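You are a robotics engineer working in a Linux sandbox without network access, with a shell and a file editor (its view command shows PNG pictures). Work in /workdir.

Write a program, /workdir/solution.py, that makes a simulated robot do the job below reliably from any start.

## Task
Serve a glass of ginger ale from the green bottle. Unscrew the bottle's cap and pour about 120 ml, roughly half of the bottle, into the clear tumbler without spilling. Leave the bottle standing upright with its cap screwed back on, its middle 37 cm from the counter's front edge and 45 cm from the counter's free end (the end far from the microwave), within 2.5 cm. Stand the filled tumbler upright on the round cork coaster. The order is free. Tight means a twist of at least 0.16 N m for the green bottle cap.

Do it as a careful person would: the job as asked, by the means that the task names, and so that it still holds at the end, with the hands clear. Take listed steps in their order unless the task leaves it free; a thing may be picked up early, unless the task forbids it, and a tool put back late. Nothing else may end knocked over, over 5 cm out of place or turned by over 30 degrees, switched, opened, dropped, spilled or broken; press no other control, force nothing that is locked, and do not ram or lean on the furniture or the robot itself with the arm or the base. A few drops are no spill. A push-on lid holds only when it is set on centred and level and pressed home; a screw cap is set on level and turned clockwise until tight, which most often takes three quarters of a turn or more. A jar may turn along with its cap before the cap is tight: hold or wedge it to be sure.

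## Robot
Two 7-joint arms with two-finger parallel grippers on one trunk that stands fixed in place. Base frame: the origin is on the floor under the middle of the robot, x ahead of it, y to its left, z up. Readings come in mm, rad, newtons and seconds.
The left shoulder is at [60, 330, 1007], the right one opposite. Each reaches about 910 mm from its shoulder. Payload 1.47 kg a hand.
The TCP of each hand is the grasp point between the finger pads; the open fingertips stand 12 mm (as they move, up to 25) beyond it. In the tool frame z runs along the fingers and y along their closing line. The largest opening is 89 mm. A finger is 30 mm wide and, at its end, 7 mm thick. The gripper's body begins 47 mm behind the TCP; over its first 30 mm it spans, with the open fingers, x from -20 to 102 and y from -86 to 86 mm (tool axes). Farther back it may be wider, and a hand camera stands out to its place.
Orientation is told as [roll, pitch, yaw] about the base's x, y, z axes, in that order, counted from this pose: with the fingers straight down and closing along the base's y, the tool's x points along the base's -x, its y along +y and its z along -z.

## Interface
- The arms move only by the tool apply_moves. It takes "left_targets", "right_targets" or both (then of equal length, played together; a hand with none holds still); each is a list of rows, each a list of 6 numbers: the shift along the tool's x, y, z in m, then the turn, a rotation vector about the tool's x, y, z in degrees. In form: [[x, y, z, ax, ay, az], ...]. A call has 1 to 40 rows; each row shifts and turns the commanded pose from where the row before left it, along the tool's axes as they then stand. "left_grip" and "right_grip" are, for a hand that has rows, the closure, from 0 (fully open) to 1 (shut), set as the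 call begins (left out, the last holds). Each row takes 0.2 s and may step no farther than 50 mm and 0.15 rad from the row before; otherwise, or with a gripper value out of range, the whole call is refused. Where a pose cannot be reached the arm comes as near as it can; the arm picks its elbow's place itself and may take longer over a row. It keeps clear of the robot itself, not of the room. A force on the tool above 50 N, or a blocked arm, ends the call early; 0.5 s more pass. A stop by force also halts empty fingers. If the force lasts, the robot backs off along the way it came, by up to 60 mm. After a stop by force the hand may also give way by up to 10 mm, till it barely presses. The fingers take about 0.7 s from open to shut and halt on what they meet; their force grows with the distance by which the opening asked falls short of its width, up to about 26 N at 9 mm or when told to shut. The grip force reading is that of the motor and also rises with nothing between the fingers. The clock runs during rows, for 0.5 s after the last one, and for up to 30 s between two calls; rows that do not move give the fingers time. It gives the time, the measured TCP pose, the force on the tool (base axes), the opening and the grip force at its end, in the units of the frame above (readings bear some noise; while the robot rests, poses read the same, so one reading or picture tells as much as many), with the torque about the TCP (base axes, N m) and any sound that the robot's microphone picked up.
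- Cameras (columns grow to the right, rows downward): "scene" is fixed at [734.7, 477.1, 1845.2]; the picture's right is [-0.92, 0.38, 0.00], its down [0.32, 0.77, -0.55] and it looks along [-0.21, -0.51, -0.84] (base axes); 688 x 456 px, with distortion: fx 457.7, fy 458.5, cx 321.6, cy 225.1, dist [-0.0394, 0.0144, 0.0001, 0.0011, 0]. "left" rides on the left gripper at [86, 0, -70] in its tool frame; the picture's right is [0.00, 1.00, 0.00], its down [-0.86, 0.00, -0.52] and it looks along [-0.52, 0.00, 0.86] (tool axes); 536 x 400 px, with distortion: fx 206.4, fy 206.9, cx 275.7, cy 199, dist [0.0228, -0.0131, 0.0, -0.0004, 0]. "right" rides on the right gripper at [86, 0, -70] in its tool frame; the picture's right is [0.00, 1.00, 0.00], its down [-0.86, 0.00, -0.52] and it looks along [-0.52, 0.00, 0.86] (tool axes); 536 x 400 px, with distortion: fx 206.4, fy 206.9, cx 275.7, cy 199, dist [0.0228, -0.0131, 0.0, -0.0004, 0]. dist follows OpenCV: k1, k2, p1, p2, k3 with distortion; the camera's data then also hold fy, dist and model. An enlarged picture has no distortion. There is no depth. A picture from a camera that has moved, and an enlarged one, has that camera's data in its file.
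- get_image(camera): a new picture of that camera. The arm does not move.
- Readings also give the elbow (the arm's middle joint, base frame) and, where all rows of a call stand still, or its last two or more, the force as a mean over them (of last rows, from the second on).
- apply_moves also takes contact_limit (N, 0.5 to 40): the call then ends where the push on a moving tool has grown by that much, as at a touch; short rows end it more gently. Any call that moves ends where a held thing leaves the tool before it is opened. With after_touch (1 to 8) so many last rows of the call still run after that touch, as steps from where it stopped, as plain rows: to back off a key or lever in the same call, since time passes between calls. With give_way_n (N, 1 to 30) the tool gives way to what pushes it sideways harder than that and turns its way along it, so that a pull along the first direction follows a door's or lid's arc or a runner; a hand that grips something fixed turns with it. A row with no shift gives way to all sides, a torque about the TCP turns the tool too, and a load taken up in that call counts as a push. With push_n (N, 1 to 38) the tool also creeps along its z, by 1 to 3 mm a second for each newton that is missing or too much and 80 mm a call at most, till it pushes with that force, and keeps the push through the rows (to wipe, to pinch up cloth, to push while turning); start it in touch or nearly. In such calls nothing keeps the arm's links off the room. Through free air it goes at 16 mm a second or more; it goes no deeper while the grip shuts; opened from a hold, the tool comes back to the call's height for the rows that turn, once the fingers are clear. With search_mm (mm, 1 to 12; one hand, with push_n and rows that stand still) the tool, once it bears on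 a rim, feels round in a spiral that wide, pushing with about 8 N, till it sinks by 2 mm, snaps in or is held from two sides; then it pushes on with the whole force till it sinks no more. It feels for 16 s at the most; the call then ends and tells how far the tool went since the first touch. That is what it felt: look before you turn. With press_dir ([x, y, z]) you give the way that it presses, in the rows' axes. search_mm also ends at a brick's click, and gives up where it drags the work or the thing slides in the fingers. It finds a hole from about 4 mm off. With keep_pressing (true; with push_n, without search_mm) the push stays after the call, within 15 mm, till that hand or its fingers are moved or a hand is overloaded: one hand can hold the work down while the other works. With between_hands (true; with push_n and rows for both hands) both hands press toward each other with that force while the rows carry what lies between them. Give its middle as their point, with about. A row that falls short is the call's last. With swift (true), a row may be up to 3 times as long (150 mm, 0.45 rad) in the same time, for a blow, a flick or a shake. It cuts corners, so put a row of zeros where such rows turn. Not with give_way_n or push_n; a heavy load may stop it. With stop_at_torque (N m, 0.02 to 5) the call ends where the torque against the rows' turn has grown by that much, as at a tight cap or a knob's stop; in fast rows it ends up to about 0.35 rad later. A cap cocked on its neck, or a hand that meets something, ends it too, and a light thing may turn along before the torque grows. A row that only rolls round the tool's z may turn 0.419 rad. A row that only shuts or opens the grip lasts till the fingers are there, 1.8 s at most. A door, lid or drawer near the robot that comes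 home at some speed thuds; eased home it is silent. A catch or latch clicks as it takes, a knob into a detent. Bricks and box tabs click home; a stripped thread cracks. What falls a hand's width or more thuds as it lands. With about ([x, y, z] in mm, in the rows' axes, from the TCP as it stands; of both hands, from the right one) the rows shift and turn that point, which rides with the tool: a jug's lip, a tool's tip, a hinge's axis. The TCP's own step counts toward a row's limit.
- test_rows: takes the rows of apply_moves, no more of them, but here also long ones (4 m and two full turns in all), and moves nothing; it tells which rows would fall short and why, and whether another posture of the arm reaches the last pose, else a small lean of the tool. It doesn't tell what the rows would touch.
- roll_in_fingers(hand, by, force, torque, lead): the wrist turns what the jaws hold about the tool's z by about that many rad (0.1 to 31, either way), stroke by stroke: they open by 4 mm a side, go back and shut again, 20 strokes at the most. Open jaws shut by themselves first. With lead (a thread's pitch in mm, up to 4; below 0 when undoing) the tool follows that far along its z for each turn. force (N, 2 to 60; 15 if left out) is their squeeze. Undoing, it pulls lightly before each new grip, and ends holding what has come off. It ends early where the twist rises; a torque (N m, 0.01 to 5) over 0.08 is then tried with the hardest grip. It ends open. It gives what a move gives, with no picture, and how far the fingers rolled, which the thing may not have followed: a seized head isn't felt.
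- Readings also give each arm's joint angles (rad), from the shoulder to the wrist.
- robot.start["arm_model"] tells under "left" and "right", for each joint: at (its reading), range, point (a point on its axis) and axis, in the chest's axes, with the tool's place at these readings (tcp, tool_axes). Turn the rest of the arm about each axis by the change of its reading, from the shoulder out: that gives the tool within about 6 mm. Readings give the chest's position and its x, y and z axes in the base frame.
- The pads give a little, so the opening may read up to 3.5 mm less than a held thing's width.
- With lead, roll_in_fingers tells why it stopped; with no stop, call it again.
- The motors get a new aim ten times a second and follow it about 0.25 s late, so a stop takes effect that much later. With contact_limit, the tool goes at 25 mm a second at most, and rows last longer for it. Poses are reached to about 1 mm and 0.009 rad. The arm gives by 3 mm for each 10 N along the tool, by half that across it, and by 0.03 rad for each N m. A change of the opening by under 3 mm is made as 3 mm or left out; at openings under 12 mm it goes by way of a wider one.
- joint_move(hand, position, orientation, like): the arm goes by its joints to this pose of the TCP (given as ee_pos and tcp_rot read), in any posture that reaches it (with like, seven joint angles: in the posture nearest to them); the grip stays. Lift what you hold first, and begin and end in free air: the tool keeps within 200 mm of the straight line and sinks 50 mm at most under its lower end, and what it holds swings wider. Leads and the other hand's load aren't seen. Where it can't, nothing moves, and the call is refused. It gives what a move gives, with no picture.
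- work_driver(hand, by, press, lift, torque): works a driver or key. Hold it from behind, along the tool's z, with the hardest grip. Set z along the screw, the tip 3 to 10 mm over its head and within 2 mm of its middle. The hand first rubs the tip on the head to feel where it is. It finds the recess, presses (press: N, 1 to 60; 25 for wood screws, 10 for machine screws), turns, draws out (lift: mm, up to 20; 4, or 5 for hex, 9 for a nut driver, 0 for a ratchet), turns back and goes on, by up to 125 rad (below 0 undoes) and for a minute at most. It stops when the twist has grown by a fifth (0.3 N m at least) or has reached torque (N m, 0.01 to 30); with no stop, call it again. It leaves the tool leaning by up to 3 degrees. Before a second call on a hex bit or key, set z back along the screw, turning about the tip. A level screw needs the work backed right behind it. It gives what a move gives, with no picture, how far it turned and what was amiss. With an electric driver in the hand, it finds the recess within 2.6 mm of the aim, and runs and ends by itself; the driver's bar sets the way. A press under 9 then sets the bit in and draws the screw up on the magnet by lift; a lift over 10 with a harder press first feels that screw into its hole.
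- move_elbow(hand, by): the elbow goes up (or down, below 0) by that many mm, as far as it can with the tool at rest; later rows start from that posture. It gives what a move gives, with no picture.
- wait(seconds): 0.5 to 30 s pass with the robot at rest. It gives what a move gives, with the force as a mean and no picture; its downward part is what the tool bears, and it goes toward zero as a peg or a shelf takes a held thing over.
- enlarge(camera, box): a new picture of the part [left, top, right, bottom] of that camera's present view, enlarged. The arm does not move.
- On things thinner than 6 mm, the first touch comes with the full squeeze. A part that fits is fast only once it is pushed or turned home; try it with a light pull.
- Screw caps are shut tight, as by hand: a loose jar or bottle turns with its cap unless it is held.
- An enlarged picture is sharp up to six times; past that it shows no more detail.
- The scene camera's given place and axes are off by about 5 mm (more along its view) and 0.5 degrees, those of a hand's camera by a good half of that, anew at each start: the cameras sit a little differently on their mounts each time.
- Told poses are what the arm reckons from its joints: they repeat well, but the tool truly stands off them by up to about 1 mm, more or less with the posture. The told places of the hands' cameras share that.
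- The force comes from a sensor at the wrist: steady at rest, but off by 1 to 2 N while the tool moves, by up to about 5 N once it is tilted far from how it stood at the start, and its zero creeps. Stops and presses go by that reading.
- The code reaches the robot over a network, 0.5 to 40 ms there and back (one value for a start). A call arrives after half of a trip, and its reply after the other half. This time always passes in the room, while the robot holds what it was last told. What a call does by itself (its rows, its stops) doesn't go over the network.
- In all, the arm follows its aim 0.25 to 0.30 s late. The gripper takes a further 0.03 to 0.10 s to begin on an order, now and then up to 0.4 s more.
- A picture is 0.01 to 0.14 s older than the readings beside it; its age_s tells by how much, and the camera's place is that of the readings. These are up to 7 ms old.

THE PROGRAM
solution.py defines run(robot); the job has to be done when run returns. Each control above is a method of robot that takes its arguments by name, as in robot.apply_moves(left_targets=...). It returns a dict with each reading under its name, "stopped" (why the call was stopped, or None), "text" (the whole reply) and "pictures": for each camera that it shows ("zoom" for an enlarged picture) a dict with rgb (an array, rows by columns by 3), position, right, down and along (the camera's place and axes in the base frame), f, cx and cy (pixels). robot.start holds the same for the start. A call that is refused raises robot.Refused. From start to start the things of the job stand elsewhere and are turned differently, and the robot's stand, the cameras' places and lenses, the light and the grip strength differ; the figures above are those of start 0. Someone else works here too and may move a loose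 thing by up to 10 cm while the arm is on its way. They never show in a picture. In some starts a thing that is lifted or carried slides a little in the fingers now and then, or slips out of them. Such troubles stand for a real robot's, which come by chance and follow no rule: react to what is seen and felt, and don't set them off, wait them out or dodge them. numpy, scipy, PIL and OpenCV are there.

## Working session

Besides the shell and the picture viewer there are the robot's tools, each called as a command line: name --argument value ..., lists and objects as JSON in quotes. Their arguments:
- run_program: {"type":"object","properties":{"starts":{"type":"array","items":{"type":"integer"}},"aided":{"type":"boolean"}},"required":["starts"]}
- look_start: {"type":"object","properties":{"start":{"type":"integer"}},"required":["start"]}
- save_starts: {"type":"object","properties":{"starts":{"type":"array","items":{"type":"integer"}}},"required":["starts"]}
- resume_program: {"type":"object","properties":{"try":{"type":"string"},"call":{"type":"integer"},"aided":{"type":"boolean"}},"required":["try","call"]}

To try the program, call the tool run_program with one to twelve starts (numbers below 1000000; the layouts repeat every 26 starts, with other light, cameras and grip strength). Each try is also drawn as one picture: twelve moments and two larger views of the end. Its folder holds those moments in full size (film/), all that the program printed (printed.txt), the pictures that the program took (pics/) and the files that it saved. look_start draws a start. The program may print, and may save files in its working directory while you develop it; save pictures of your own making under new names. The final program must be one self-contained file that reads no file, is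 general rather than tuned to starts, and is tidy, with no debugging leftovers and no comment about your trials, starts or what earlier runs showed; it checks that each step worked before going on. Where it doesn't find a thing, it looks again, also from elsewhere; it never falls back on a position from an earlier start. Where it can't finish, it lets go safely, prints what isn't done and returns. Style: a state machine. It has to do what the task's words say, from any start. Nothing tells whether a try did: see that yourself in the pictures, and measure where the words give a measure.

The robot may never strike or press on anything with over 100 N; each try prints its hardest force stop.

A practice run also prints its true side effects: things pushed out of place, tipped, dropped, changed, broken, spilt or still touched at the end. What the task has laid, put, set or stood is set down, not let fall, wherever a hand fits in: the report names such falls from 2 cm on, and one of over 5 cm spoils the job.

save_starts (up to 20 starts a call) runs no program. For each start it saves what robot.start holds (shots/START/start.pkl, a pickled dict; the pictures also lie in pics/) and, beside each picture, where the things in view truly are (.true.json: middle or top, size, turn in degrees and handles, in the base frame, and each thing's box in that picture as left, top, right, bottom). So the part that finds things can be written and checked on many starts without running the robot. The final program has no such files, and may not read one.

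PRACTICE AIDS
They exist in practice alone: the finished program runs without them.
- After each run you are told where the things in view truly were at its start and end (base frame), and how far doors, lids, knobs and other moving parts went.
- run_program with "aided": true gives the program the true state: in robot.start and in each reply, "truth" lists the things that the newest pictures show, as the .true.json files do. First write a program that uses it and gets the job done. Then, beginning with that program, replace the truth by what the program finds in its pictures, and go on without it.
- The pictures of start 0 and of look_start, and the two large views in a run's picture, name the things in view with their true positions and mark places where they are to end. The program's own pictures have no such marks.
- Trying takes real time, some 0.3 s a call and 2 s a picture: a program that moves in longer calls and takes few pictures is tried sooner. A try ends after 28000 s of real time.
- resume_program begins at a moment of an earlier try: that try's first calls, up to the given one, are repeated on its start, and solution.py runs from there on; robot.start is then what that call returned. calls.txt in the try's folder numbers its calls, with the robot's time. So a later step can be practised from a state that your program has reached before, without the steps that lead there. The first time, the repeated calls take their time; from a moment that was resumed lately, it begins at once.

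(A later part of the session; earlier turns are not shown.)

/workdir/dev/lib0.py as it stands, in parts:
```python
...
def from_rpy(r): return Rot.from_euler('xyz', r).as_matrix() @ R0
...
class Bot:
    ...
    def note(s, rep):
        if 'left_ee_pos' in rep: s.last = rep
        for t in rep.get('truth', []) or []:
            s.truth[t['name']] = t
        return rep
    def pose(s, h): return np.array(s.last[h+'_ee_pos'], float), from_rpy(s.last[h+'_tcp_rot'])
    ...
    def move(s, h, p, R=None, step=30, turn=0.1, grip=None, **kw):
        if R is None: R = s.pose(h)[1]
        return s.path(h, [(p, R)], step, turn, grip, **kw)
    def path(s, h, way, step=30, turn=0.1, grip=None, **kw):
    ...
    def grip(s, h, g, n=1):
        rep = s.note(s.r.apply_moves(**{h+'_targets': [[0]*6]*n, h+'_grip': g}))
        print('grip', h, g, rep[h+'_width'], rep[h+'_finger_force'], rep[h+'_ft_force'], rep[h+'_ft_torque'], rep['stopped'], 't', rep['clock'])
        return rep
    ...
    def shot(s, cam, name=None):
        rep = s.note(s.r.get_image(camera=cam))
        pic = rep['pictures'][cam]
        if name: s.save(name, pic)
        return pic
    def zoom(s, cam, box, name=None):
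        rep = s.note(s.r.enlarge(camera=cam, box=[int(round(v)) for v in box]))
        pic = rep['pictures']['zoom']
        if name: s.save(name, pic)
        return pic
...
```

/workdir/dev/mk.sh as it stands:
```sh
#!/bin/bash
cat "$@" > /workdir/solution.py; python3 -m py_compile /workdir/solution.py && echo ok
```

run_program --starts '[0]' --aided true

```text
start 0: the program ran to its end; ended at 82 s after 43 calls; force stops 0; side effects: green bottle is still touched; picture: runs/004_start0/film.png
truly, at the start (base frame, mm): green bottle middle [699.0, -309.0, 999.0], turned -24.0 degrees; tumbler middle [545.0, -47.0, 971.0], turned 110.0 degrees; counter top top [685.0, -30.0, 925.0], turned 0.0 degrees; coaster middle [438.0, 301.0, 928.0], turned -22.0 degrees
truly, at the end (base frame, mm): green bottle middle [520.0, 1.0, 1000.0], turned 7.0 degrees; tumbler middle [440.0, 301.0, 977.0], turned 110.0 degrees; counter top top [685.0, -30.0, 925.0], turned 0.0 degrees; coaster middle [438.0, 301.0, 928.0], turned -22.0 degrees; green bottle cap middle [520.0, 0.0, 1070.0], turned 7.0 degrees; pill bottle middle [850.0, 238.0, 986.0], turned 0.0 degrees; pill bottle cap middle [850.0, 238.0, 1044.0], turned 0.0 degrees
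truly, parts that move: second counter drawer slides from 0 (shut) to 400 (open) mm: 0 at the start, 0 to 0 on the way, 0 at the end; top counter drawer slides from 0 (shut) to 400 (open) mm: 0 at the start, 0 to 0 on the way, 0 at the end
-0.326  0.002  2.231  0.     1.239 -3.07 ] F [0.0, -0.3, -2.7] [0.05, -0.01, 0.01] w 78.8 stop None t 46.6
move left to [438. 301. 991.] err [ 1.3  0.  10.3] [ 0.     0.    -0.115] q [ 0.077 -0.321  0.     2.267  0.     1.196 -3.067] F [0.4, -0.3, -1.9] [0.05, 0.01, 0.0] w 78.8 stop stopped in row 8 (left hand): the force on the tool changed by as much as was asked; the commanded pose now lies on the row's line, as far along as the tool got t 48.6
grip left 0 88.8 0.0 [-0.1, -0.3, 0.2] [0.05, -0.02, 0.0] None t 49.6
move left to [ 438.  301. 1171.] err [-1.   0.   0.6] [-0.    -0.115 -0.115] q [ 0.096 -0.279 -0.016  1.738 -0.005  1.681 -3.061] F [0.3, -0.2, 0.3] [0.03, 0.03, 0.0] w 88.8 stop None t 51.4
every row is in reach
jmove right to [ 641.861 -390.603 1123.716] err [ 0.139 -0.597 -0.416] [-0.031 -0.093  0.214] q [-0.518  0.208 -0.002  1.878  1.538  1.45  -2.08 ] like [-0.541  0.203  0.026  1.883  1.537  1.443 -2.08 ] stop None t 54.2
move right to [ 641.861 -390.603  993.716] err [-0.261  0.203  0.484] [ 0.134  0.137 -0.429] q [-0.517  0.396  0.     1.962  1.58   1.438 -2.351] F [-1.0, 1.3, 1.3] [-0.2, 0.12, -0.23] w 88.8 stop None t 55.9
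move right to [ 699. -309.  985.] err [-0.3  0.5 -0.2] [-0.118 -0.227  0.164] q [-0.382  0.476  0.087  1.869  1.695  1.267 -2.36 ] F [-0.7, 1.6, 1.3] [-0.22, 0.11, -0.2] w 88.8 stop None t 60.5
grip right 1 51.6 25.9 [-0.5, 1.6, 1.4] [-0.2, 0.14, -0.22] None t 62.2
[-0.4, 1.6, 1.3] [-0.2, 0.14, -0.21]
move right to [ 699. -309. 1005.] err [-0.3  0.2 -0.9] [-0.069 -0.151  0.217] q [-0.382  0.44   0.087  1.869  1.686  1.262 -2.321] F [-0.4, 1.9, -1.0] [-0.23, 0.13, -0.21] w 51.6 stop None t 65.7
[-0.4, 1.8, -0.9] [-0.24, 0.14, -0.2]
[-0.5, 1.9, -1.0] [-0.24, 0.13, -0.21]
[-0.3, 2.0, -1.1] [-0.23, 0.13, -0.21]
move right to [ 520    0 1005] err [1.1 0.8 0.6] [ 0.108  0.202 -0.579] q [-0.086  0.216  0.349  2.192  1.728  1.218 -2.419] F [-0.6, 1.0, -1.6] [-0.17, 0.01, -0.09] w 51.6 stop None t 76.3
move right to [520   0 975] err [ 1.6  1.1 10. ] [0.048 0.195 0.11 ] q [-0.082  0.271  0.346  2.185  1.721  1.222 -2.463] F [-0.7, 1.0, 0.8] [-0.24, 0.04, -0.1] w 51.6 stop stopped in row 10 (right hand): the force on the tool changed by as much as was asked; the commanded pose now lies on the row's line, as far along as the tool got t 78.8
move left to [ 520    0 1200] err [-3.9  8.9 -3.1] [-0.172 -0.286 -0.115] q [ 0.559  0.667  0.215  0.387 -0.154  2.089 -2.492] F [0.1, -0.8, -0.3] [0.1, 0.02, 0.0] w 88.8 stop None t 81.7
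```

```bash
cd /workdir/runs/004_start0; ls . film pics | head -120; cat calls.txt | cut -c1-200; cat printed.txt | cut -c1-900 | head -150
```

```text
.:
calls.txt
film
film.png
l_above.pkl
l_station.pkl
pics
printed.txt
r_held.pkl
r_pre.pkl
s_pre.pkl
s_station.pkl
solution.py
z_hand.pkl
z_hand2.pkl
z_left_g.pkl
z_left_g2.pkl
z_left_station.pkl
z_scene_b.pkl
z_scene_g.pkl

film:
00_0s.png
01_6s.png
02_22s.png
03_30s.png
04_36s.png
05_47s.png
06_54s.png
07_60s.png
08_66s.png
09_71s.png
10_79s.png
11_82s.png

pics:
000_left.json
000_left.png
000_right.json
000_right.png
000_scene.json
000_scene.png
001_zoom.json
001_zoom.png
002_zoom.json
002_zoom.png
003_zoom.json
003_zoom.png
013_left.json
013_left.png
014_zoom.json
014_zoom.png
033_scene.json
033_scene.png
034_zoom.json
034_zoom.png
036_right.json
036_right.png
047_right.json
047_right.png
051_scene.json
051_scene.png
052_zoom.json
052_zoom.png
054_left.json
054_left.png
055_zoom.json
055_zoom.png
1 0.1 s enlarge
2 0.1 s enlarge
3 0.2 s enlarge
4 2.7 s wait
5 3.8 s wait
6 6.3 s wait
7 11.8 s wait
8 22.3 s wait
9 24.1 s apply_moves
10 24.1 s get_image
11 24.2 s enlarge
12 30.4 s apply_moves
13 32.1 s apply_moves
14 34.7 s wait
15 35.8 s apply_moves
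16 38.4 s wait
17 40.9 s wait
18 43.4 s wait
19 46.6 s apply_moves
20 48.6 s apply_moves
21 49.6 s apply_moves
22 51.4 s apply_moves
23 51.4 s test_rows
24 54.2 s joint_move
25 54.2 s get_image
26 54.3 s enlarge
27 55.9 s apply_moves
28 55.9 s get_image
29 60.5 s apply_moves
30 62.2 s apply_moves
31 64.7 s wait
32 65.7 s apply_moves
33 68.2 s wait
34 70.8 s wait
35 73.3 s wait
36 73.3 s get_image
37 76.3 s apply_moves
38 78.8 s apply_moves
39 78.8 s get_image
40 78.8 s enlarge
41 81.7 s apply_moves
42 81.7 s get_image
43 81.8 s enlarge
[{'name': 'green bottle', 'centre': [699.0, -309.0, 999.0], 'size': [54.0, 54.0, 149.0], 'yaw': -24.0, 'tilt': 0, 'foot_top_z': [925.0, 1074.0]}, {'name': 'tumbler', 'centre': [545.0, -47.0, 971.0], 'size': [80.0, 78.0, 92.0], 'yaw': 110.0, 'tilt': 0, 'foot_top_z': [925.0, 1017.0]}, {'name': 'counter top', 'top': [685.0, -30.0, 925.0], 'size': [670.0, 1300.0], 'yaw': 0.0}, {'name': 'coaster', 'centre': [438.0, 301.0, 928.0], 'size': [100.0, 100.0, 6.0], 'yaw': -22.0, 'tilt': 0, 'foot_top_z': [925.0, 931.0]}]
{'stopped': None, 'text': 'clock: 2.7\nleft_ee_pos: [460.1, 51.7, 1228.4]\nleft_tcp_rot: [0.0, -0.001, 0.002]\nleft_ft_force: [0.0, 0.0, 0.0]\nleft_mean force: [0.0, 0.01, 0.0]\nleft_ft_torque: [0.0, -0.01, 0.0]\nleft_width: 88.8\nleft_finger_force: 0.1\nleft_joint angles: [0.424, 0.243, 0.253, 0.965, -0.066, 1.941, -2.494]\nleft_elbow: [164.2, 269.1, 1278.6]\nright_ee_pos: [296.1, -256.7, 1278.7]\nright_tcp_rot: [0.0, 0.002, -0.003]\nright_ft_force: [-0.1, 0.0, -0.1]\nright_mean force: [0.01, -0.01, 0.0]\nright_ft_torque: [-0.01, -0.02, 0.0]\nright_width: 88.8\nright_finger_force: 0.1\nright_joint angles: [1.183, -0.579, -0.408, 1.529, -0.26, 2.138, -2.443]\nright_elbow: [34.0, -448.9, 1279.0]\nchest position: [0.2, 0.0, 1007.0]\nchest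 axes: [[1.0, 0.0, 0.0], [0.0, 1.0, 0.0], [0.0, 0.0, 1.0]]', 'clock': 2.7, 'left_ee_pos': [460.1, 51.7, 1228.4], 'left_tcp_rot': [0.0, -0.001, 0.002], 'le
clock: 3.8
left_ee_pos: [460.1, 51.7, 1228.4]
left_tcp_rot: [0.0, -0.001, 0.002]
left_ft_force: [-0.1, 0.1, 0.0]
left_mean force: [-0.01, 0.03, -0.02]
left_ft_torque: [-0.02, -0.02, 0.0]
left_width: 88.8
left_finger_force: 0.1
left_joint angles: [0.424, 0.243, 0.253, 0.965, -0.066, 1.941, -2.494]
left_elbow: [164.2, 269.1, 1278.6]
right_ee_pos: [296.1, -256.6, 1278.7]
right_tcp_rot: [0.0, 0.002, -0.003]
right_ft_force: [0.0, 0.1, 0.0]
right_mean force: [0.01, 0.01, -0.01]
right_ft_torque: [-0.02, 0.0, 0.0]
right_width: 88.8
right_finger_force: 0.1
right_joint angles: [1.183, -0.579, -0.408, 1.529, -0.26, 2.138, -2.443]
right_elbow: [34.0, -448.9, 1279.0]
chest position: [0.2, 0.0, 1007.0]
chest axes: [[1.0, 0.0, 0.0], [0.0, 1.0, 0.0], [0.0, 0.0, 1.0]]
clock: 6.3
left_ee_pos: [460.1, 51.7, 1228.4]
left_tcp_rot: [0.0, -0.001, 0.002]
left_ft_force: [0.0, 0.0, -0.1]
left_mean force: [-0.01, 0.02, 0.02]
left_ft_torque: [0.0, 0.01, 0.0]
left_width: 88.8
left_finger_force: 0.1
left_joint angles: [0.424, 0.243, 0.253, 0.965, -0.066, 1.941, -2.494]
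left_elbow: [164.2, 269.1, 1278.6]
right_ee_pos: [296.1, -256.6, 1278.7]
right_tcp_rot: [0.0, 0.002, -0.003]
right_ft_force: [0.0, 0.0, 0.0]
right_mean force: [0.03, 0.0, -0.02]
right_ft_torque: [0.0, 0.0, 0.0]
right_width: 88.8
right_finger_force: 0.0
right_joint angles: [1.183, -0.579, -0.408, 1.529, -0.26, 2.138, -2.443]
right_elbow: [34.0, -448.9, 1279.0]
chest position: [0.2, 0.0, 1007.0]
chest axes: [[1.0, 0.0, 0.0], [0.0, 1.0, 0.0], [0.0, 0.0, 1.0]]
clock: 11.8
left_ee_pos: [460.1, 51.7, 1228.4]
left_tcp_rot: [0.0, -0.001, 0.002]
left_ft_force: [0.0, 0.0, 0.0]
left_mean force: [0.02, 0.01, 0.03]
left_ft_torque: [-0.01, 0.01, 0.0]
left_width: 88.8
left_finger_force: 0.1
left_joint angles: [0.424, 0.243, 0.253, 0.965, -0.066, 1.941, -2.494]
left_elbow: [164.2, 269.1, 1278.6]
right_ee_pos: [296.1, -256.6, 1278.7]
right_tcp_rot: [0.0, 0.002, -0.003]
right_ft_force: [0.0, 0.0, 0.0]
right_mean force: [0.01, -0.02, -0.01]
right_ft_torque: [0.0, 0.0, 0.0]
right_width: 88.8
right_finger_force: 0.0
right_joint angles: [1.183, -0.579, -0.408, 1.529, -0.26, 2.138, -2.443]
right_elbow: [34.0, -448.9, 1279.0]
chest position: [0.2, 0.0, 1007.0]
chest axes: [[1.0, 0.0, 0.0], [0.0, 1.0, 0.0], [0.0, 0.0, 1.0]]
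clock: 22.3
left_ee_pos: [460.1, 51.7, 1228.4]
left_tcp_rot: [0.0, -0.001, 0.002]
left_ft_force: [-0.2, 0.1, -0.2]
left_mean force: [0.01, 0.0, -0.01]
left_ft_torque: [-0.01, -0.03, 0.0]
left_width: 88.8
left_finger_force: 0.1
left_joint angles: [0.424, 0.243, 0.253, 0.965, -0.066, 1.941, -2.494]
left_elbow: [164.2, 269.1, 1278.6]
right_ee_pos: [296.1, -256.6, 1278.7]
right_tcp_rot: [0.0, 0.002, -0.003]
right_ft_force: [0.0, 0.1, -0.1]
right_mean force: [-0.02, 0.02, -0.02]
right_ft_torque: [-0.03, 0.0, 0.0]
right_width: 88.8
right_finger_force: 0.1
right_joint angles: [1.183, -0.579, -0.408, 1.529, -0.26, 2.138, -2.443]
right_elbow: [34.0, -448.9, 1279.0]
chest position: [0.2, 0.0, 1007.0]
chest axes: [[1.0, 0.0, 0.0], [0.0, 1.0, 0.0], [0.0, 0.0, 1.0]]
move left to [ 545.  -47. 1131.] err [-6.4  6.1  5.5] [-0.114 -0.172  0.114] q [ 0.609  0.798  0.236  0.367 -0.185  1.983 -2.44 ] F [0.0, -0.4, 0.2] [0.06, -0.01, 0.01] w 88.8 stop None t 24.1
clock: 24.1
left_ee_pos: [538.6, -40.9, 1136.5]
left_tcp_rot: [-0.002, -0.003, 0.002]
left_ft_force: [0.0, -0.4, 0.2]
left_ft_torque: [0.06, -0.01, 0.01]
left_width: 88.8
left_finger_force: 0.0
left_joint angles: [0.609, 0.798, 0.236, 0.367, -0.185, 1.983, -2.44]
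left_elbow: [254.1, 180.1, 1174.9]
left hand out of reach, approached as far as the arm can: row 6 (row 6: the arm is stretched; short by 10.0 mm and 0.0 rad)
right_ee_pos: [296.0, -256.6, 1278.7]
right_tcp_rot: [0.0, 0.002, -0.003]
right_ft_force: [0.4, 0.0, 0.0]
right_ft_torque: [-0.02, 0.06, 0.0]
right_width: 88.8
right_finger_force: 0.0
right_joint angles: [1.183, -0.579, -0.408, 1.529, -0.26, 2.138, -2.443]
right_elbow: [34.0, -448.9, 1279.0]
left joints allow a turn about the tool's z of: [0.524, -5.585]
chest position: [0.2, 0.0, 1007.0]
chest axes: [[1.0, -0.0001, 0.0], [0.0001, 1.0, 0.0], [0.0, 0.0, 1.0]] dict_keys([])
move left to [545. -47. 996.] err [-0.9  0.9 -1. ] [ 0.115 -0.057  0.115] q [ 0.461  0.511  0.283  1.286 -0.141  1.361 -2.402] F [-0.1, -0.1, 0.1] [0.02, -0.01, 0.0] w 88.8 stop None t 30.4
grip left 1 78.8 25.3 [0.3, -0.6, 0.2] [0.05, 0.02, 0.0] None t 32.1
[0.0, 0.0, 0.1] [0.06, 0.0, 0.01]
move left to [ 545.  -47. 1016.] err [ 0.  -0.3 -0.9] [ 0.172  0.229 -0.   ] q [ 0.469  0.527  0.286  1.204 -0.143  1.435 -2.402] F [-0.3, 0.0, -2.6] [0.03, 0.0, 0.0] w 78.8 stop None t 35.8
[0.0, -0.1, -2.5] [0.01, 0.01, 0.0]
[0.0, -0.1, -2.5] [0.02, 0.0, 0.0]
[0.0, -0.1, -2.7] [0.01, 0.01, 0.01]
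move left to [ 438.  301. 1016.] err [ 1.4  0.8 -0.5] [ 0.     0.057 -0.115] q [ 0.073 -0.326  0.002  2.231  0.     1.239 -3.07 ] F [0.0, -0.3, -2.7] [0.05, -0.01, 0.01] w 78.8 stop None t 46.6
move left to [438. 301. 991.] err [ 1.3  0.  10.3] [ 0.     0.    -0.115] q [ 0.077 -0.321  0.     2.267  0.     1.196 -3.067] F [0.4, -0.3, -1.9] [0.05, 0.01, 0.0] w 78.8 stop stopped in row 8 (left hand): the force on the tool changed by as much as was asked; the commanded pose now lies on the row's line, as far along as the tool got t 48.6
grip left 0 88.8 0.0 [-0.1, -0.3, 0.2] [0.05, -0.02, 0.0] None t 49.6
move left to [ 438.  301. 1171.] err [-1.   0.   0.6] [-0.    -0.115 -0.115] q [ 0.096 -0.279 -0.016  1.738 -0.005  1.681 -3.061] F [0.3, -0.2, 0.3] [0.03, 0.03, 0.0] w 88.8 stop None t 51.4
every row is in reach
jmove right to [ 641.861 -390.603 1123.716] err [ 0.139 -0.597 -0.416] [-0.031 -0.093  0.214] q [-0.518  0.208 -0.002  1.878  1.538  1.45  -2.08 ] like [-0.541  0.203  0.026  1.883  1.537  1.443 -2.08 ] stop None t 54.2
move right to [ 641.861 -390.603  993.716] err [-0.261  0.203  0.484] [ 0.134  0.137 -0.429] q [-0.517  0.396  0.     1.962  1.58   1.438 -2.351] F [-1.0, 1.3, 1.3] [-0.2, 0.12, -0.23] w 88.8 stop None t 55.9
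move right to [ 699. -309.  985.] err [-0.3  0.5 -0.2] [-0.118 -0.227  0.164] q [-0.382  0.476  0.087  1.869  1.695  1.267 -2.36 ] F [-0.7, 1.6, 1.3] [-0.22, 0.11, -0.2] w 88.8 stop None t 60.5
grip right 1 51.6 25.9 [-0.5, 1.6, 1.4] [-0.2, 0.14, -0.22] None t 62.2
[-0.4, 1.6, 1.3] [-0.2, 0.14, -0.21]
move right to [ 699. -309. 1005.] err [-0.3  0.2 -0.9] [-0.069 -0.151  0.217] q [-0.382  0.44   0.087  1.869  1.686  1.262 -2.321] F [-0.4, 1.9, -1.0] [-0.23, 0.13, -0.21] w 51.6 stop None t 65.7
[-0.4, 1.8, -0.9] [-0.24, 0.14, -0.2]
[-0.5, 1.9, -1.0] [-0.24, 0.13, -0.21]
[-0.3, 2.0, -1.1] [-0.23, 0.13, -0.21]
move right to [ 520    0 1005] err [1.1 0.8 0.6] [ 0.108  0.202 -0.579] q [-0.086  0.216  0.349  2.192  1.728  1.218 -2.419] F [-0.6, 1.0, -1.6] [-0.17, 0.01, -0.09] w 51.6 stop None t 76.3
move right to [520   0 975] err [ 1.6  1.1 10. ] [0.048 0.195 0.11 ] q [-0.082  0.271  0.346  2.185  1.721  1.222 -2.463] F [-0.7, 1.0, 0.8] [-0.24, 0.04, -0.1] w 51.6 stop stopped in row 10 (right hand): the force on the tool changed by as much as was asked; the commanded pose now lies on the row's line, as far along as the tool got t 78.8
move left to [ 520    0 1200] err [-3.9  8.9 -3.1] [-0.172 -0.286 -0.115] q [ 0.559  0.667  0.215  0.387 -0.154  2.089 -2.492] F [0.1, -0.8, -0.3] [0.1, 0.02, 0.0] w 88.8 stop None t 81.7
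```

View /workdir/runs/004_start0/film.png

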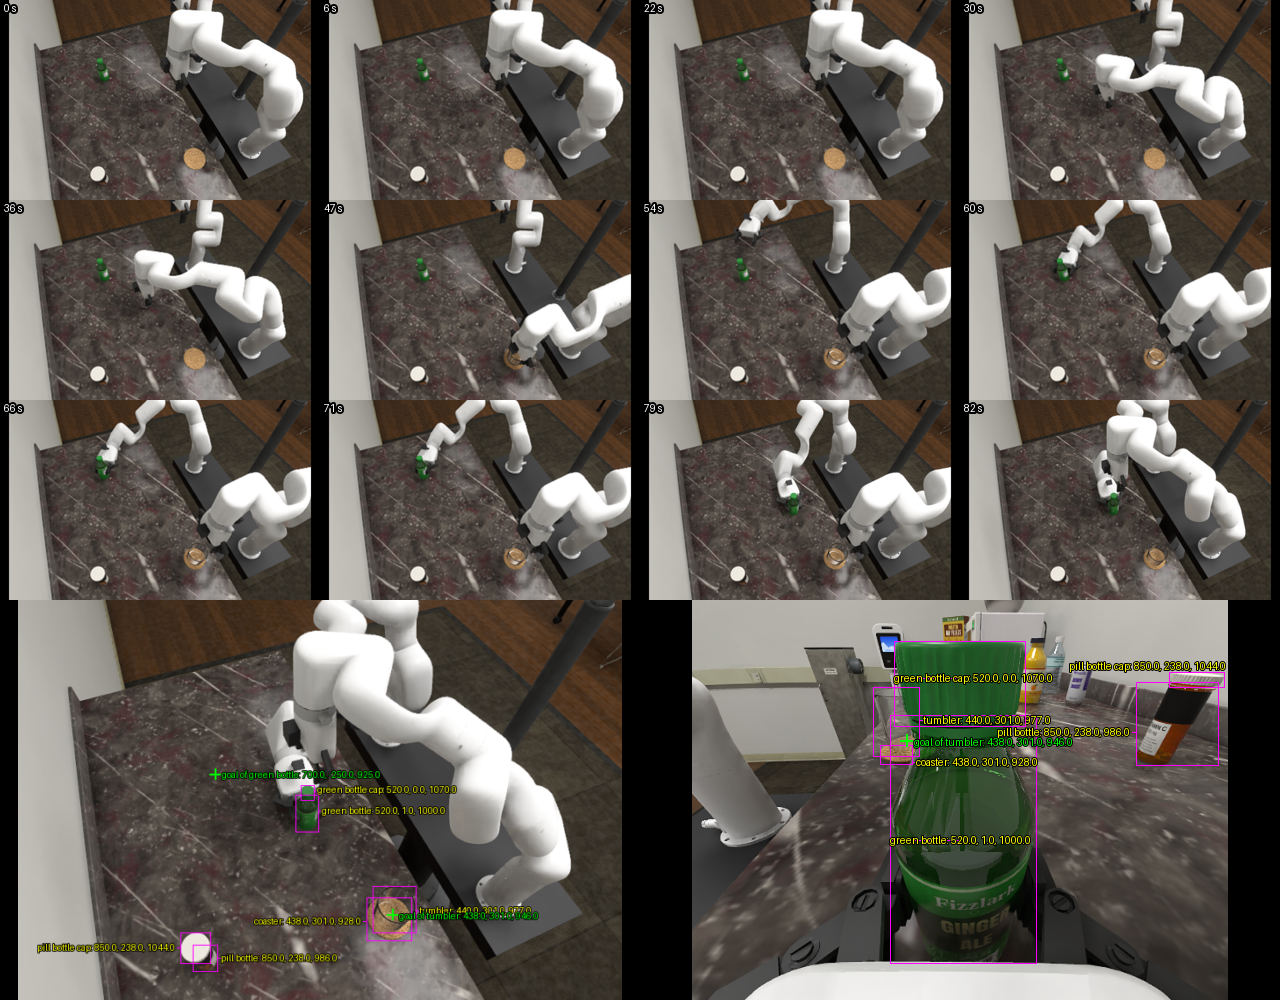

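```bash
cd /workdir/runs/004_start0; cat > /workdir/dev/sheet.py <<'EOF'
import sys,cv2,numpy as np,pickle
def load(f):
    if f.endswith('.pkl'):
        p=pickle.load(open(f,'rb')); return p['rgb'][:,:,::-1].copy()
    return cv2.imread(f)
def sheet(files,out,cols=3,w=640,h=480,labels=None):
    ims=[]
    for k,f in enumerate(files):
        im=load(f) if isinstance(f,str) else f
        s=min(w/im.shape[1],h/im.shape[0]); im=cv2.resize(im,None,fx=s,fy=s,interpolation=cv2.INTER_AREA if s<1 else cv2.INTER_CUBIC)
        if im.ndim==2: im=cv2.cvtColor(im,cv2.COLOR_GRAY2BGR)
        t=np.zeros((h,w,3),np.uint8); t[:im.shape[0],:im.shape[1]]=im[:h,:w]
        cv2.putText(t,labels[k] if labels else (f.split('/')[-1] if isinstance(f,str) else str(k)),(4,16),0,0.5,(0,255,255),1); ims.append(t)
    while len(ims)%cols: ims.append(np.zeros((h,w,3),np.uint8))
    cv2.imwrite(out,np.vstack([np.hstack(ims[i:i+cols]) for i in range(0,len(ims),cols)]))
if __name__=='__main__':
    sheet(sys.argv[5:],'/workdir/my/'+sys.argv[1],int(sys.argv[2]),int(sys.argv[3]),int(sys.argv[4]))
EOF
python3 /workdir/dev/sheet.py a.png 3 600 600 z_scene_b.pkl z_scene_g.pkl z_left_g.pkl z_left_g2.pkl z_hand.pkl z_hand2.pkl l_station.pkl z_left_station.pkl r_held.pkl; for f in pics/*zoom.json; do cat $f; echo; done; python3 -c "
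import cv2,glob
for f in sorted(glob.glob('pics/*zoom.png')): print(f,cv2.imread(f).shape)"
```

```text
{"position": [734.7, 477.1, 1845.2], "right": [-0.9247, 0.3807, 0.0], "down": [0.318, 0.7725, -0.5496], "along": [-0.2092, -0.5083, -0.8354], "f": 2508.8, "cx": 942.5, "cy": 573.2, "age_s": 0.042}
{"position": [734.7, 477.1, 1845.2], "right": [-0.9247, 0.3807, 0.0], "down": [0.318, 0.7725, -0.5496], "along": [-0.2092, -0.5083, -0.8354], "f": 2354.5, "cx": 398.6, "cy": 190.6, "age_s": 0.035}
{"position": [374.1, 51.4, 1297.7], "right": [-0.0007, 1.0, 0.0012], "down": [0.8555, -0.0001, 0.5178], "along": [0.5178, 0.0014, -0.8555], "f": 811.5, "cx": 483.7, "cy": 246.5, "age_s": 0.019}
{"position": [452.4, -41.0, 1204.1], "right": [-0.0009, 1.0, 0.0016], "down": [0.8557, -0.0, 0.5175], "along": [0.5174, 0.0019, -0.8557], "f": 656.8, "cx": 284.2, "cy": 287.6, "age_s": 0.022}
{"position": [734.7, 477.1, 1845.2], "right": [-0.9247, 0.3807, 0.0], "down": [0.318, 0.7725, -0.5496], "along": [-0.2092, -0.5083, -0.8354], "f": 1253.7, "cx": 590.8, "cy": 624.9, "age_s": 0.026}
{"position": [734.7, 477.1, 1845.2], "right": [-0.9247, 0.3807, 0.0], "down": [0.318, 0.7725, -0.5496], "along": [-0.2092, -0.5083, -0.8354], "f": 941.8, "cx": 363.1, "cy": 270.9, "age_s": 0.021}
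{"position": [429.9, 9.0, 1265.4], "right": [0.0016, 1.0, -0.003], "down": [0.8537, 0.0002, 0.5207], "along": [0.5207, -0.0034, -0.8537], "f": 329.7, "cx": 308.3, "cy": 235.4, "age_s": 0.047}
pics/001_zoom.png (452, 688, 3)
pics/002_zoom.png (452, 688, 3)
pics/003_zoom.png (396, 536, 3)
pics/014_zoom.png (396, 536, 3)
pics/034_zoom.png (452, 688, 3)
pics/052_zoom.png (452, 688, 3)
pics/055_zoom.png (396, 536, 3)
```

View /workdir/my/a.png

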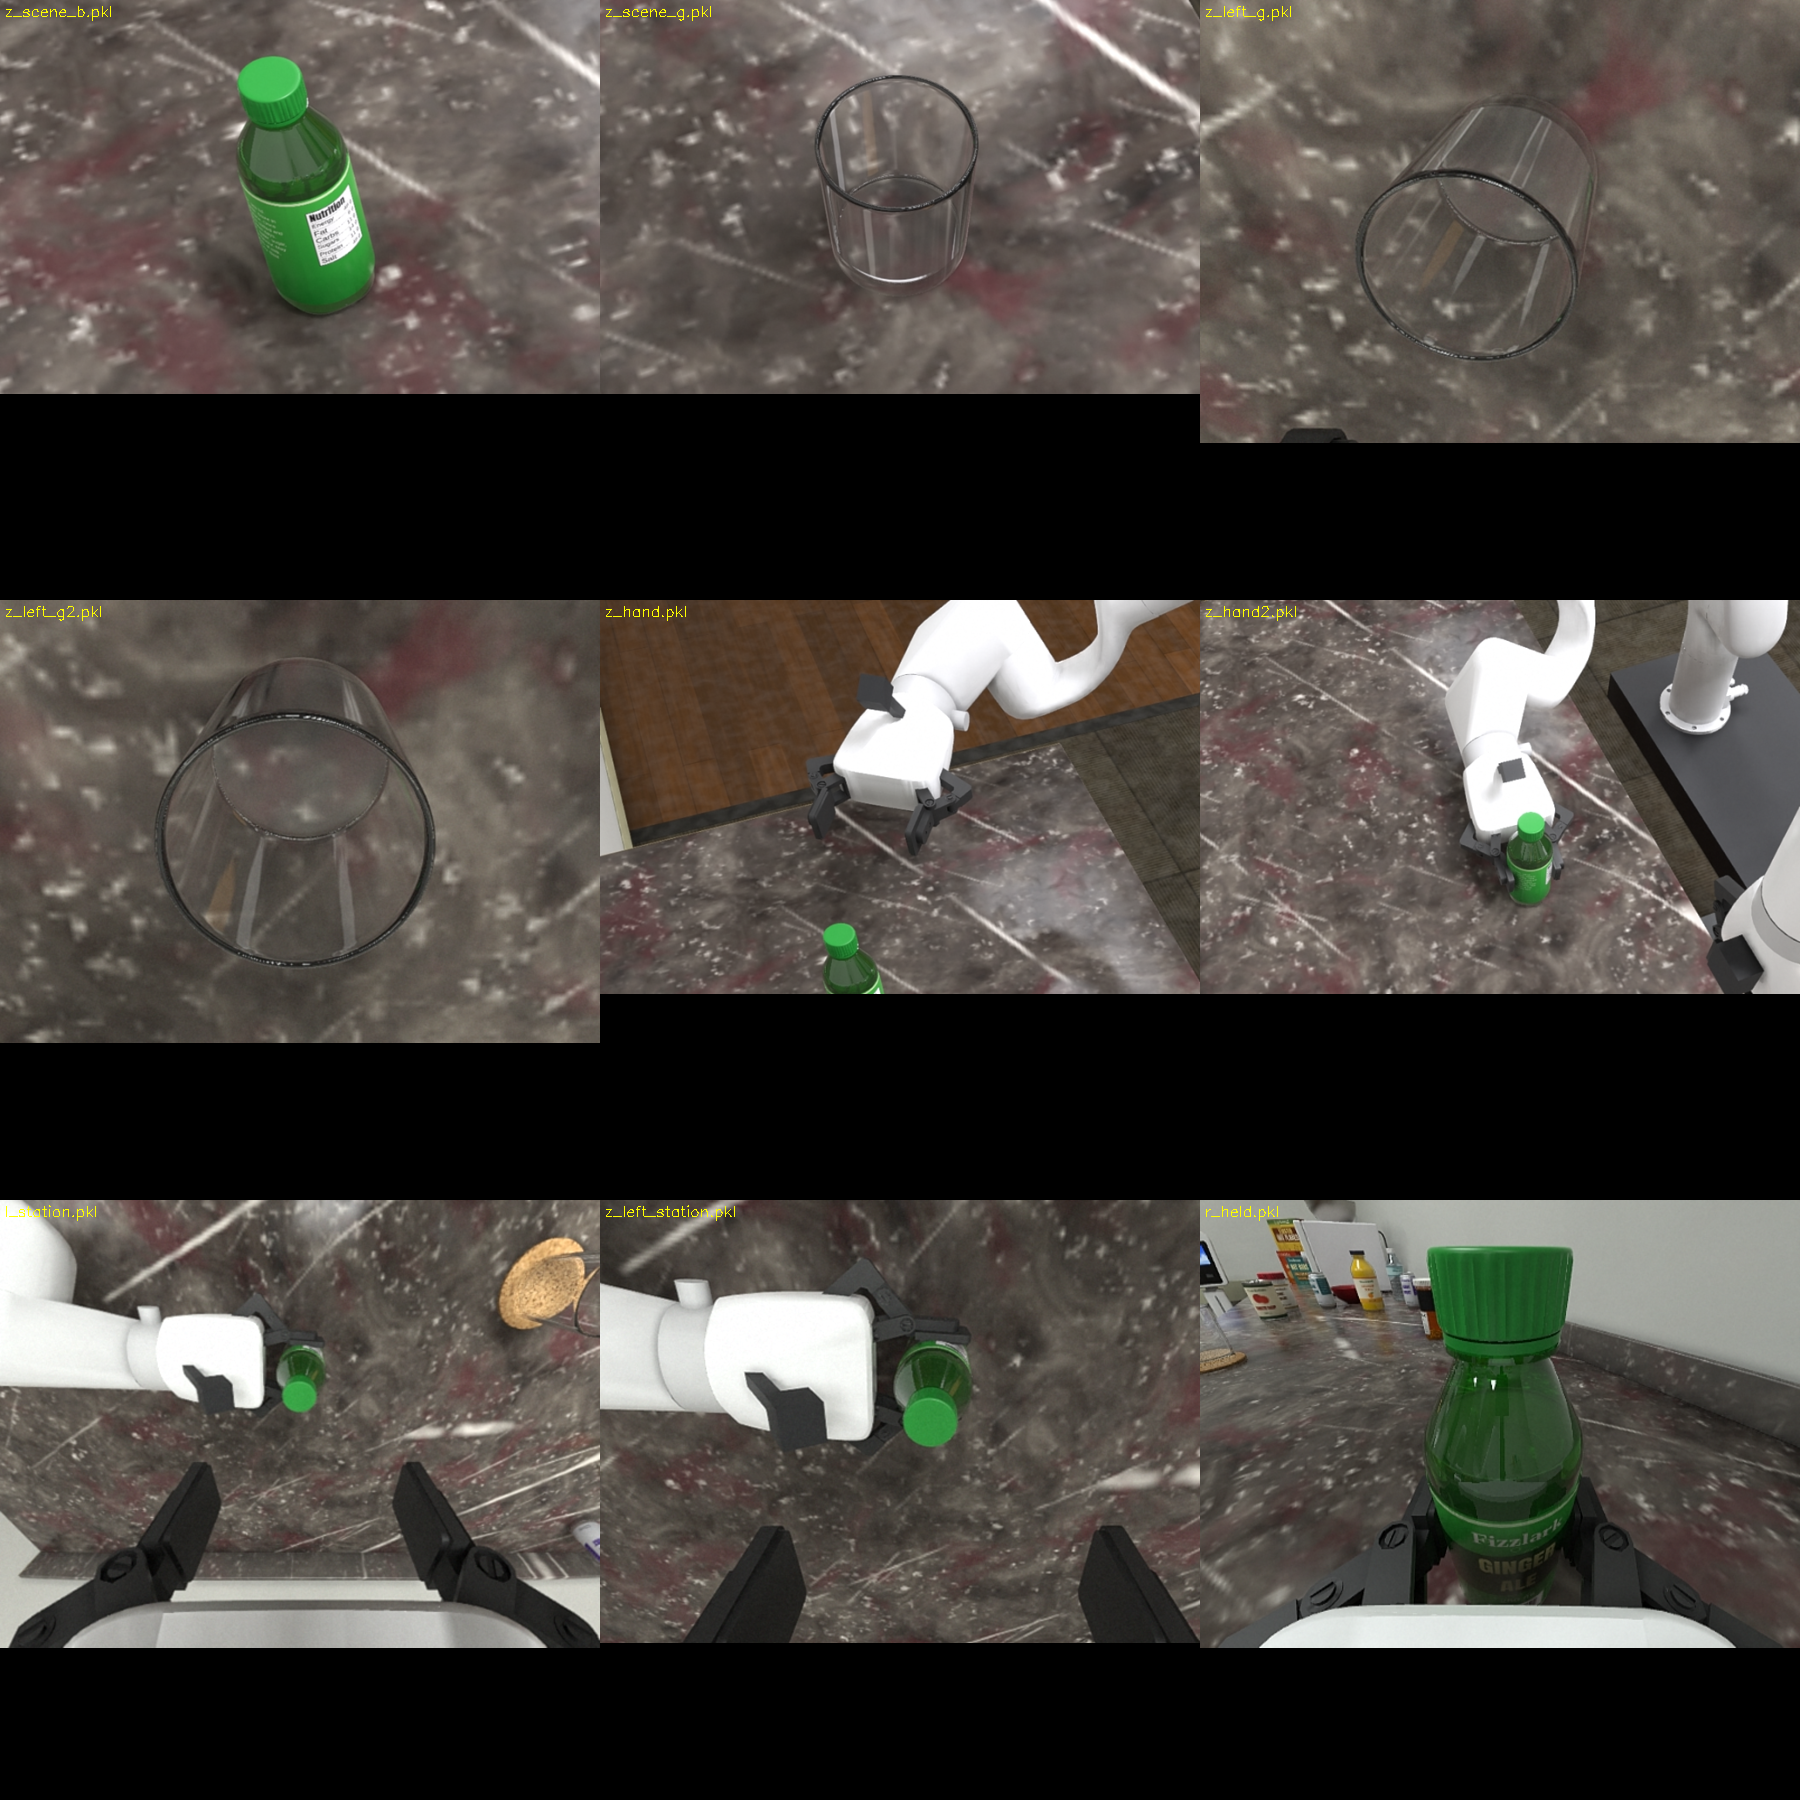

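```bash
cd /workdir/dev; cat > e2.py <<'EOF'

def weigh(b, h, s=2):
    rep = b.note(b.r.wait(seconds=s)); print('  weigh', h, rep[h+'_mean force'], rep[h+'_ft_torque'], rep['clock']); return np.array(rep[h+'_mean force'])
def extra(rep):
    return [l for l in rep['text'].split('\n') if not l.startswith(('left_', 'right_', 'chest'))]
def run(robot):
    import os
    print(os.getcwd(), os.path.exists('/workdir/shots/0/start.pkl'), list(robot.start.keys()))
    b = Bot(robot)
    b.note(robot.wait(seconds=0.5))
    S = np.array([520.5, 0.5])
    Rc = from_rpy([0, 0, 0])
    b.move('left', [*S, 1120], Rc, grip=0.4)
    b.shot('left', 'l_cap0'); b.shot('right', 'r_cap0')
    b.move('left', [*S, 1089], Rc, step=10, contact_limit=4)
    b.shot('left', 'l_cap1'); b.shot('right', 'r_cap1')
    weigh(b, 'left', 1)
    b.grip('left', 1)
    weigh(b, 'left', 1)
    b.shot('left', 'l_cap2'); b.shot('right', 'r_cap2')
    for i in range(3):
        rep = b.note(robot.roll_in_fingers(hand='left', by=-12, force=40, lead=-3))
        print(rep['text'])
        b.shot('right', 'r_cap3_%d' % i)
        print(b.truth)
        if rep['left_width'] < 32: break
    b.shot('left', 'l_cap3')
    p, R = b.pose('left')
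    b.move('left', p+[0, 0, 30], R, step=5, contact_limit=6)
    b.shot('left', 'l_cap4'); b.shot('right', 'r_cap4')
    print(b.truth)
EOF
./mk.sh lib0.py e2.py
```

```text
ok
```

resume_program --try "004_start0" --call 43 --aided true

```text
start 0: the program ran to its end; ended at 162 s after 20 calls; force stops 0; side effects: green bottle is still touched; green bottle/cap is still touched; picture: runs/005_start0/film.png
truly, at the start (base frame, mm): green bottle middle [699.0, -309.0, 999.0], turned -24.0 degrees; tumbler middle [545.0, -47.0, 971.0], turned 110.0 degrees; counter top top [685.0, -30.0, 925.0], turned 0.0 degrees; coaster middle [438.0, 301.0, 928.0], turned -22.0 degrees
truly, at the end (base frame, mm): green bottle middle [520.0, 1.0, 1000.0], turned 8.0 degrees; tumbler middle [440.0, 301.0, 977.0], turned 110.0 degrees; counter top top [685.0, -30.0, 925.0], turned 0.0 degrees; coaster middle [438.0, 301.0, 928.0], turned -22.0 degrees; green bottle cap middle [519.0, 0.0, 1112.0], turned 126.0 degrees; pill bottle middle [850.0, 238.0, 986.0], turned 0.0 degrees; pill bottle cap middle [850.0, 238.0, 1044.0], turned 0.0 degrees
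truly, parts that move: second counter drawer slides from 0 (shut) to 400 (open) mm: 0 at the start, 0 to 0 on the way, 0 at the end; top counter drawer slides from 0 (shut) to 400 (open) mm: 0 at the start, 0 to 0 on the way, 0 at the end
.0, 1082.0], 'size': [30.0, 30.0, 15.0], 'yaw': 126.0, 'tilt': 1, 'foot_top_z': [1074.0, 1089.0]}, 'second counter drawer': {'name': 'second counter drawer', 'centre': [553.0, 230.0, 773.0], 'handles': [[327.0, 230.0, 796.0]], 'moves': 'slides', 'axis': [-1.0, 0.0, 0.0], 'now': 0.0, 'shut_open': [0.0, 400.0]}, 'pill bottle': {'name': 'pill bottle', 'centre': [850.0, 238.0, 986.0], 'size': [47.0, 47.0, 121.0], 'yaw': 0.0, 'tilt': 0, 'foot_top_z': [925.0, 1046.0]}, 'pill bottle cap': {'name': 'pill bottle cap', 'centre': [850.0, 238.0, 1044.0], 'size': [54.0, 54.0, 11.0], 'yaw': 0.0, 'tilt': 0, 'foot_top_z': [1038.0, 1049.0]}, 'top counter drawer': {'name': 'top counter drawer', 'centre': [553.0, -370.0, 773.0], 'handles': [[327.0, -370.0, 796.0]], 'moves': 'slides', 'axis': [-1.0, 0.0, 0.0], 'now': 0.0, 'shut_open': [0.0, 400.0]}}
move left to [ 520.2    0.6 1131.7] err [-0.7  0.5 -0.2] [0. 0. 0.] q [ 0.738  0.38  -0.171  1.073  0.063  1.686  2.635] F [0.0, -0.3, -0.2] [0.04, 0.0, -0.01] w 30.4 stop None t 162.0
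{'green bottle': {'name': 'green bottle', 'centre': [520.0, 1.0, 1000.0], 'size': [54.0, 54.0, 149.0], 'yaw': 8.0, 'tilt': 0, 'foot_top_z': [925.0, 1074.0]}, 'tumbler': {'name': 'tumbler', 'centre': [440.0, 301.0, 977.0], 'size': [80.0, 78.0, 92.0], 'yaw': 110.0, 'tilt': 0, 'foot_top_z': [931.0, 1023.0]}, 'counter top': {'name': 'counter top', 'top': [685.0, -30.0, 925.0], 'size': [670.0, 1300.0], 'yaw': 0.0}, 'coaster': {'name': 'coaster', 'centre': [438.0, 301.0, 928.0], 'size': [100.0, 100.0, 6.0], 'yaw': -22.0, 'tilt': 0, 'foot_top_z': [925.0, 931.0]}, 'green bottle cap': {'name': 'green bottle cap', 'centre': [519.0, 0.0, 1112.0], 'size': [30.0, 30.0, 15.0], 'yaw': 126.0, 'tilt': 1, 'foot_top_z': [1104.0, 1119.0]}, 'second counter drawer': {'name': 'second counter drawer', 'centre': [553.0, 230.0, 773.0], 'handles': [[327.0, 230.0, 796.0]], 'moves': 'slides', 'axis': [-1.0, 0.0, 0.0], 'now': 0.0, 'shut_open': [0.0, 400.0]}, 'pill bottle': {'name': 'pill bottle', 'centre': [850.0, 238.0, 986.0], 'size': [47.0, 47.0, 121.0], 'yaw': 0.0, 'tilt': 0, 'foot_top_z': [925.0, 1046.0]}, 'pill bottle cap': {'name': 'pill bottle cap', 'centre': [850.0, 238.0, 1044.0], 'size': [54.0, 54.0, 11.0], 'yaw': 0.0, 'tilt': 0, 'foot_top_z': [1038.0, 1049.0]}, 'top counter drawer': {'name': 'top counter drawer', 'centre': [553.0, -370.0, 773.0], 'handles': [[327.0, -370.0, 796.0]], 'moves': 'slides', 'axis': [-1.0, 0.0, 0.0], 'now': 0.0, 'shut_open': [0.0, 400.0]}}
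```

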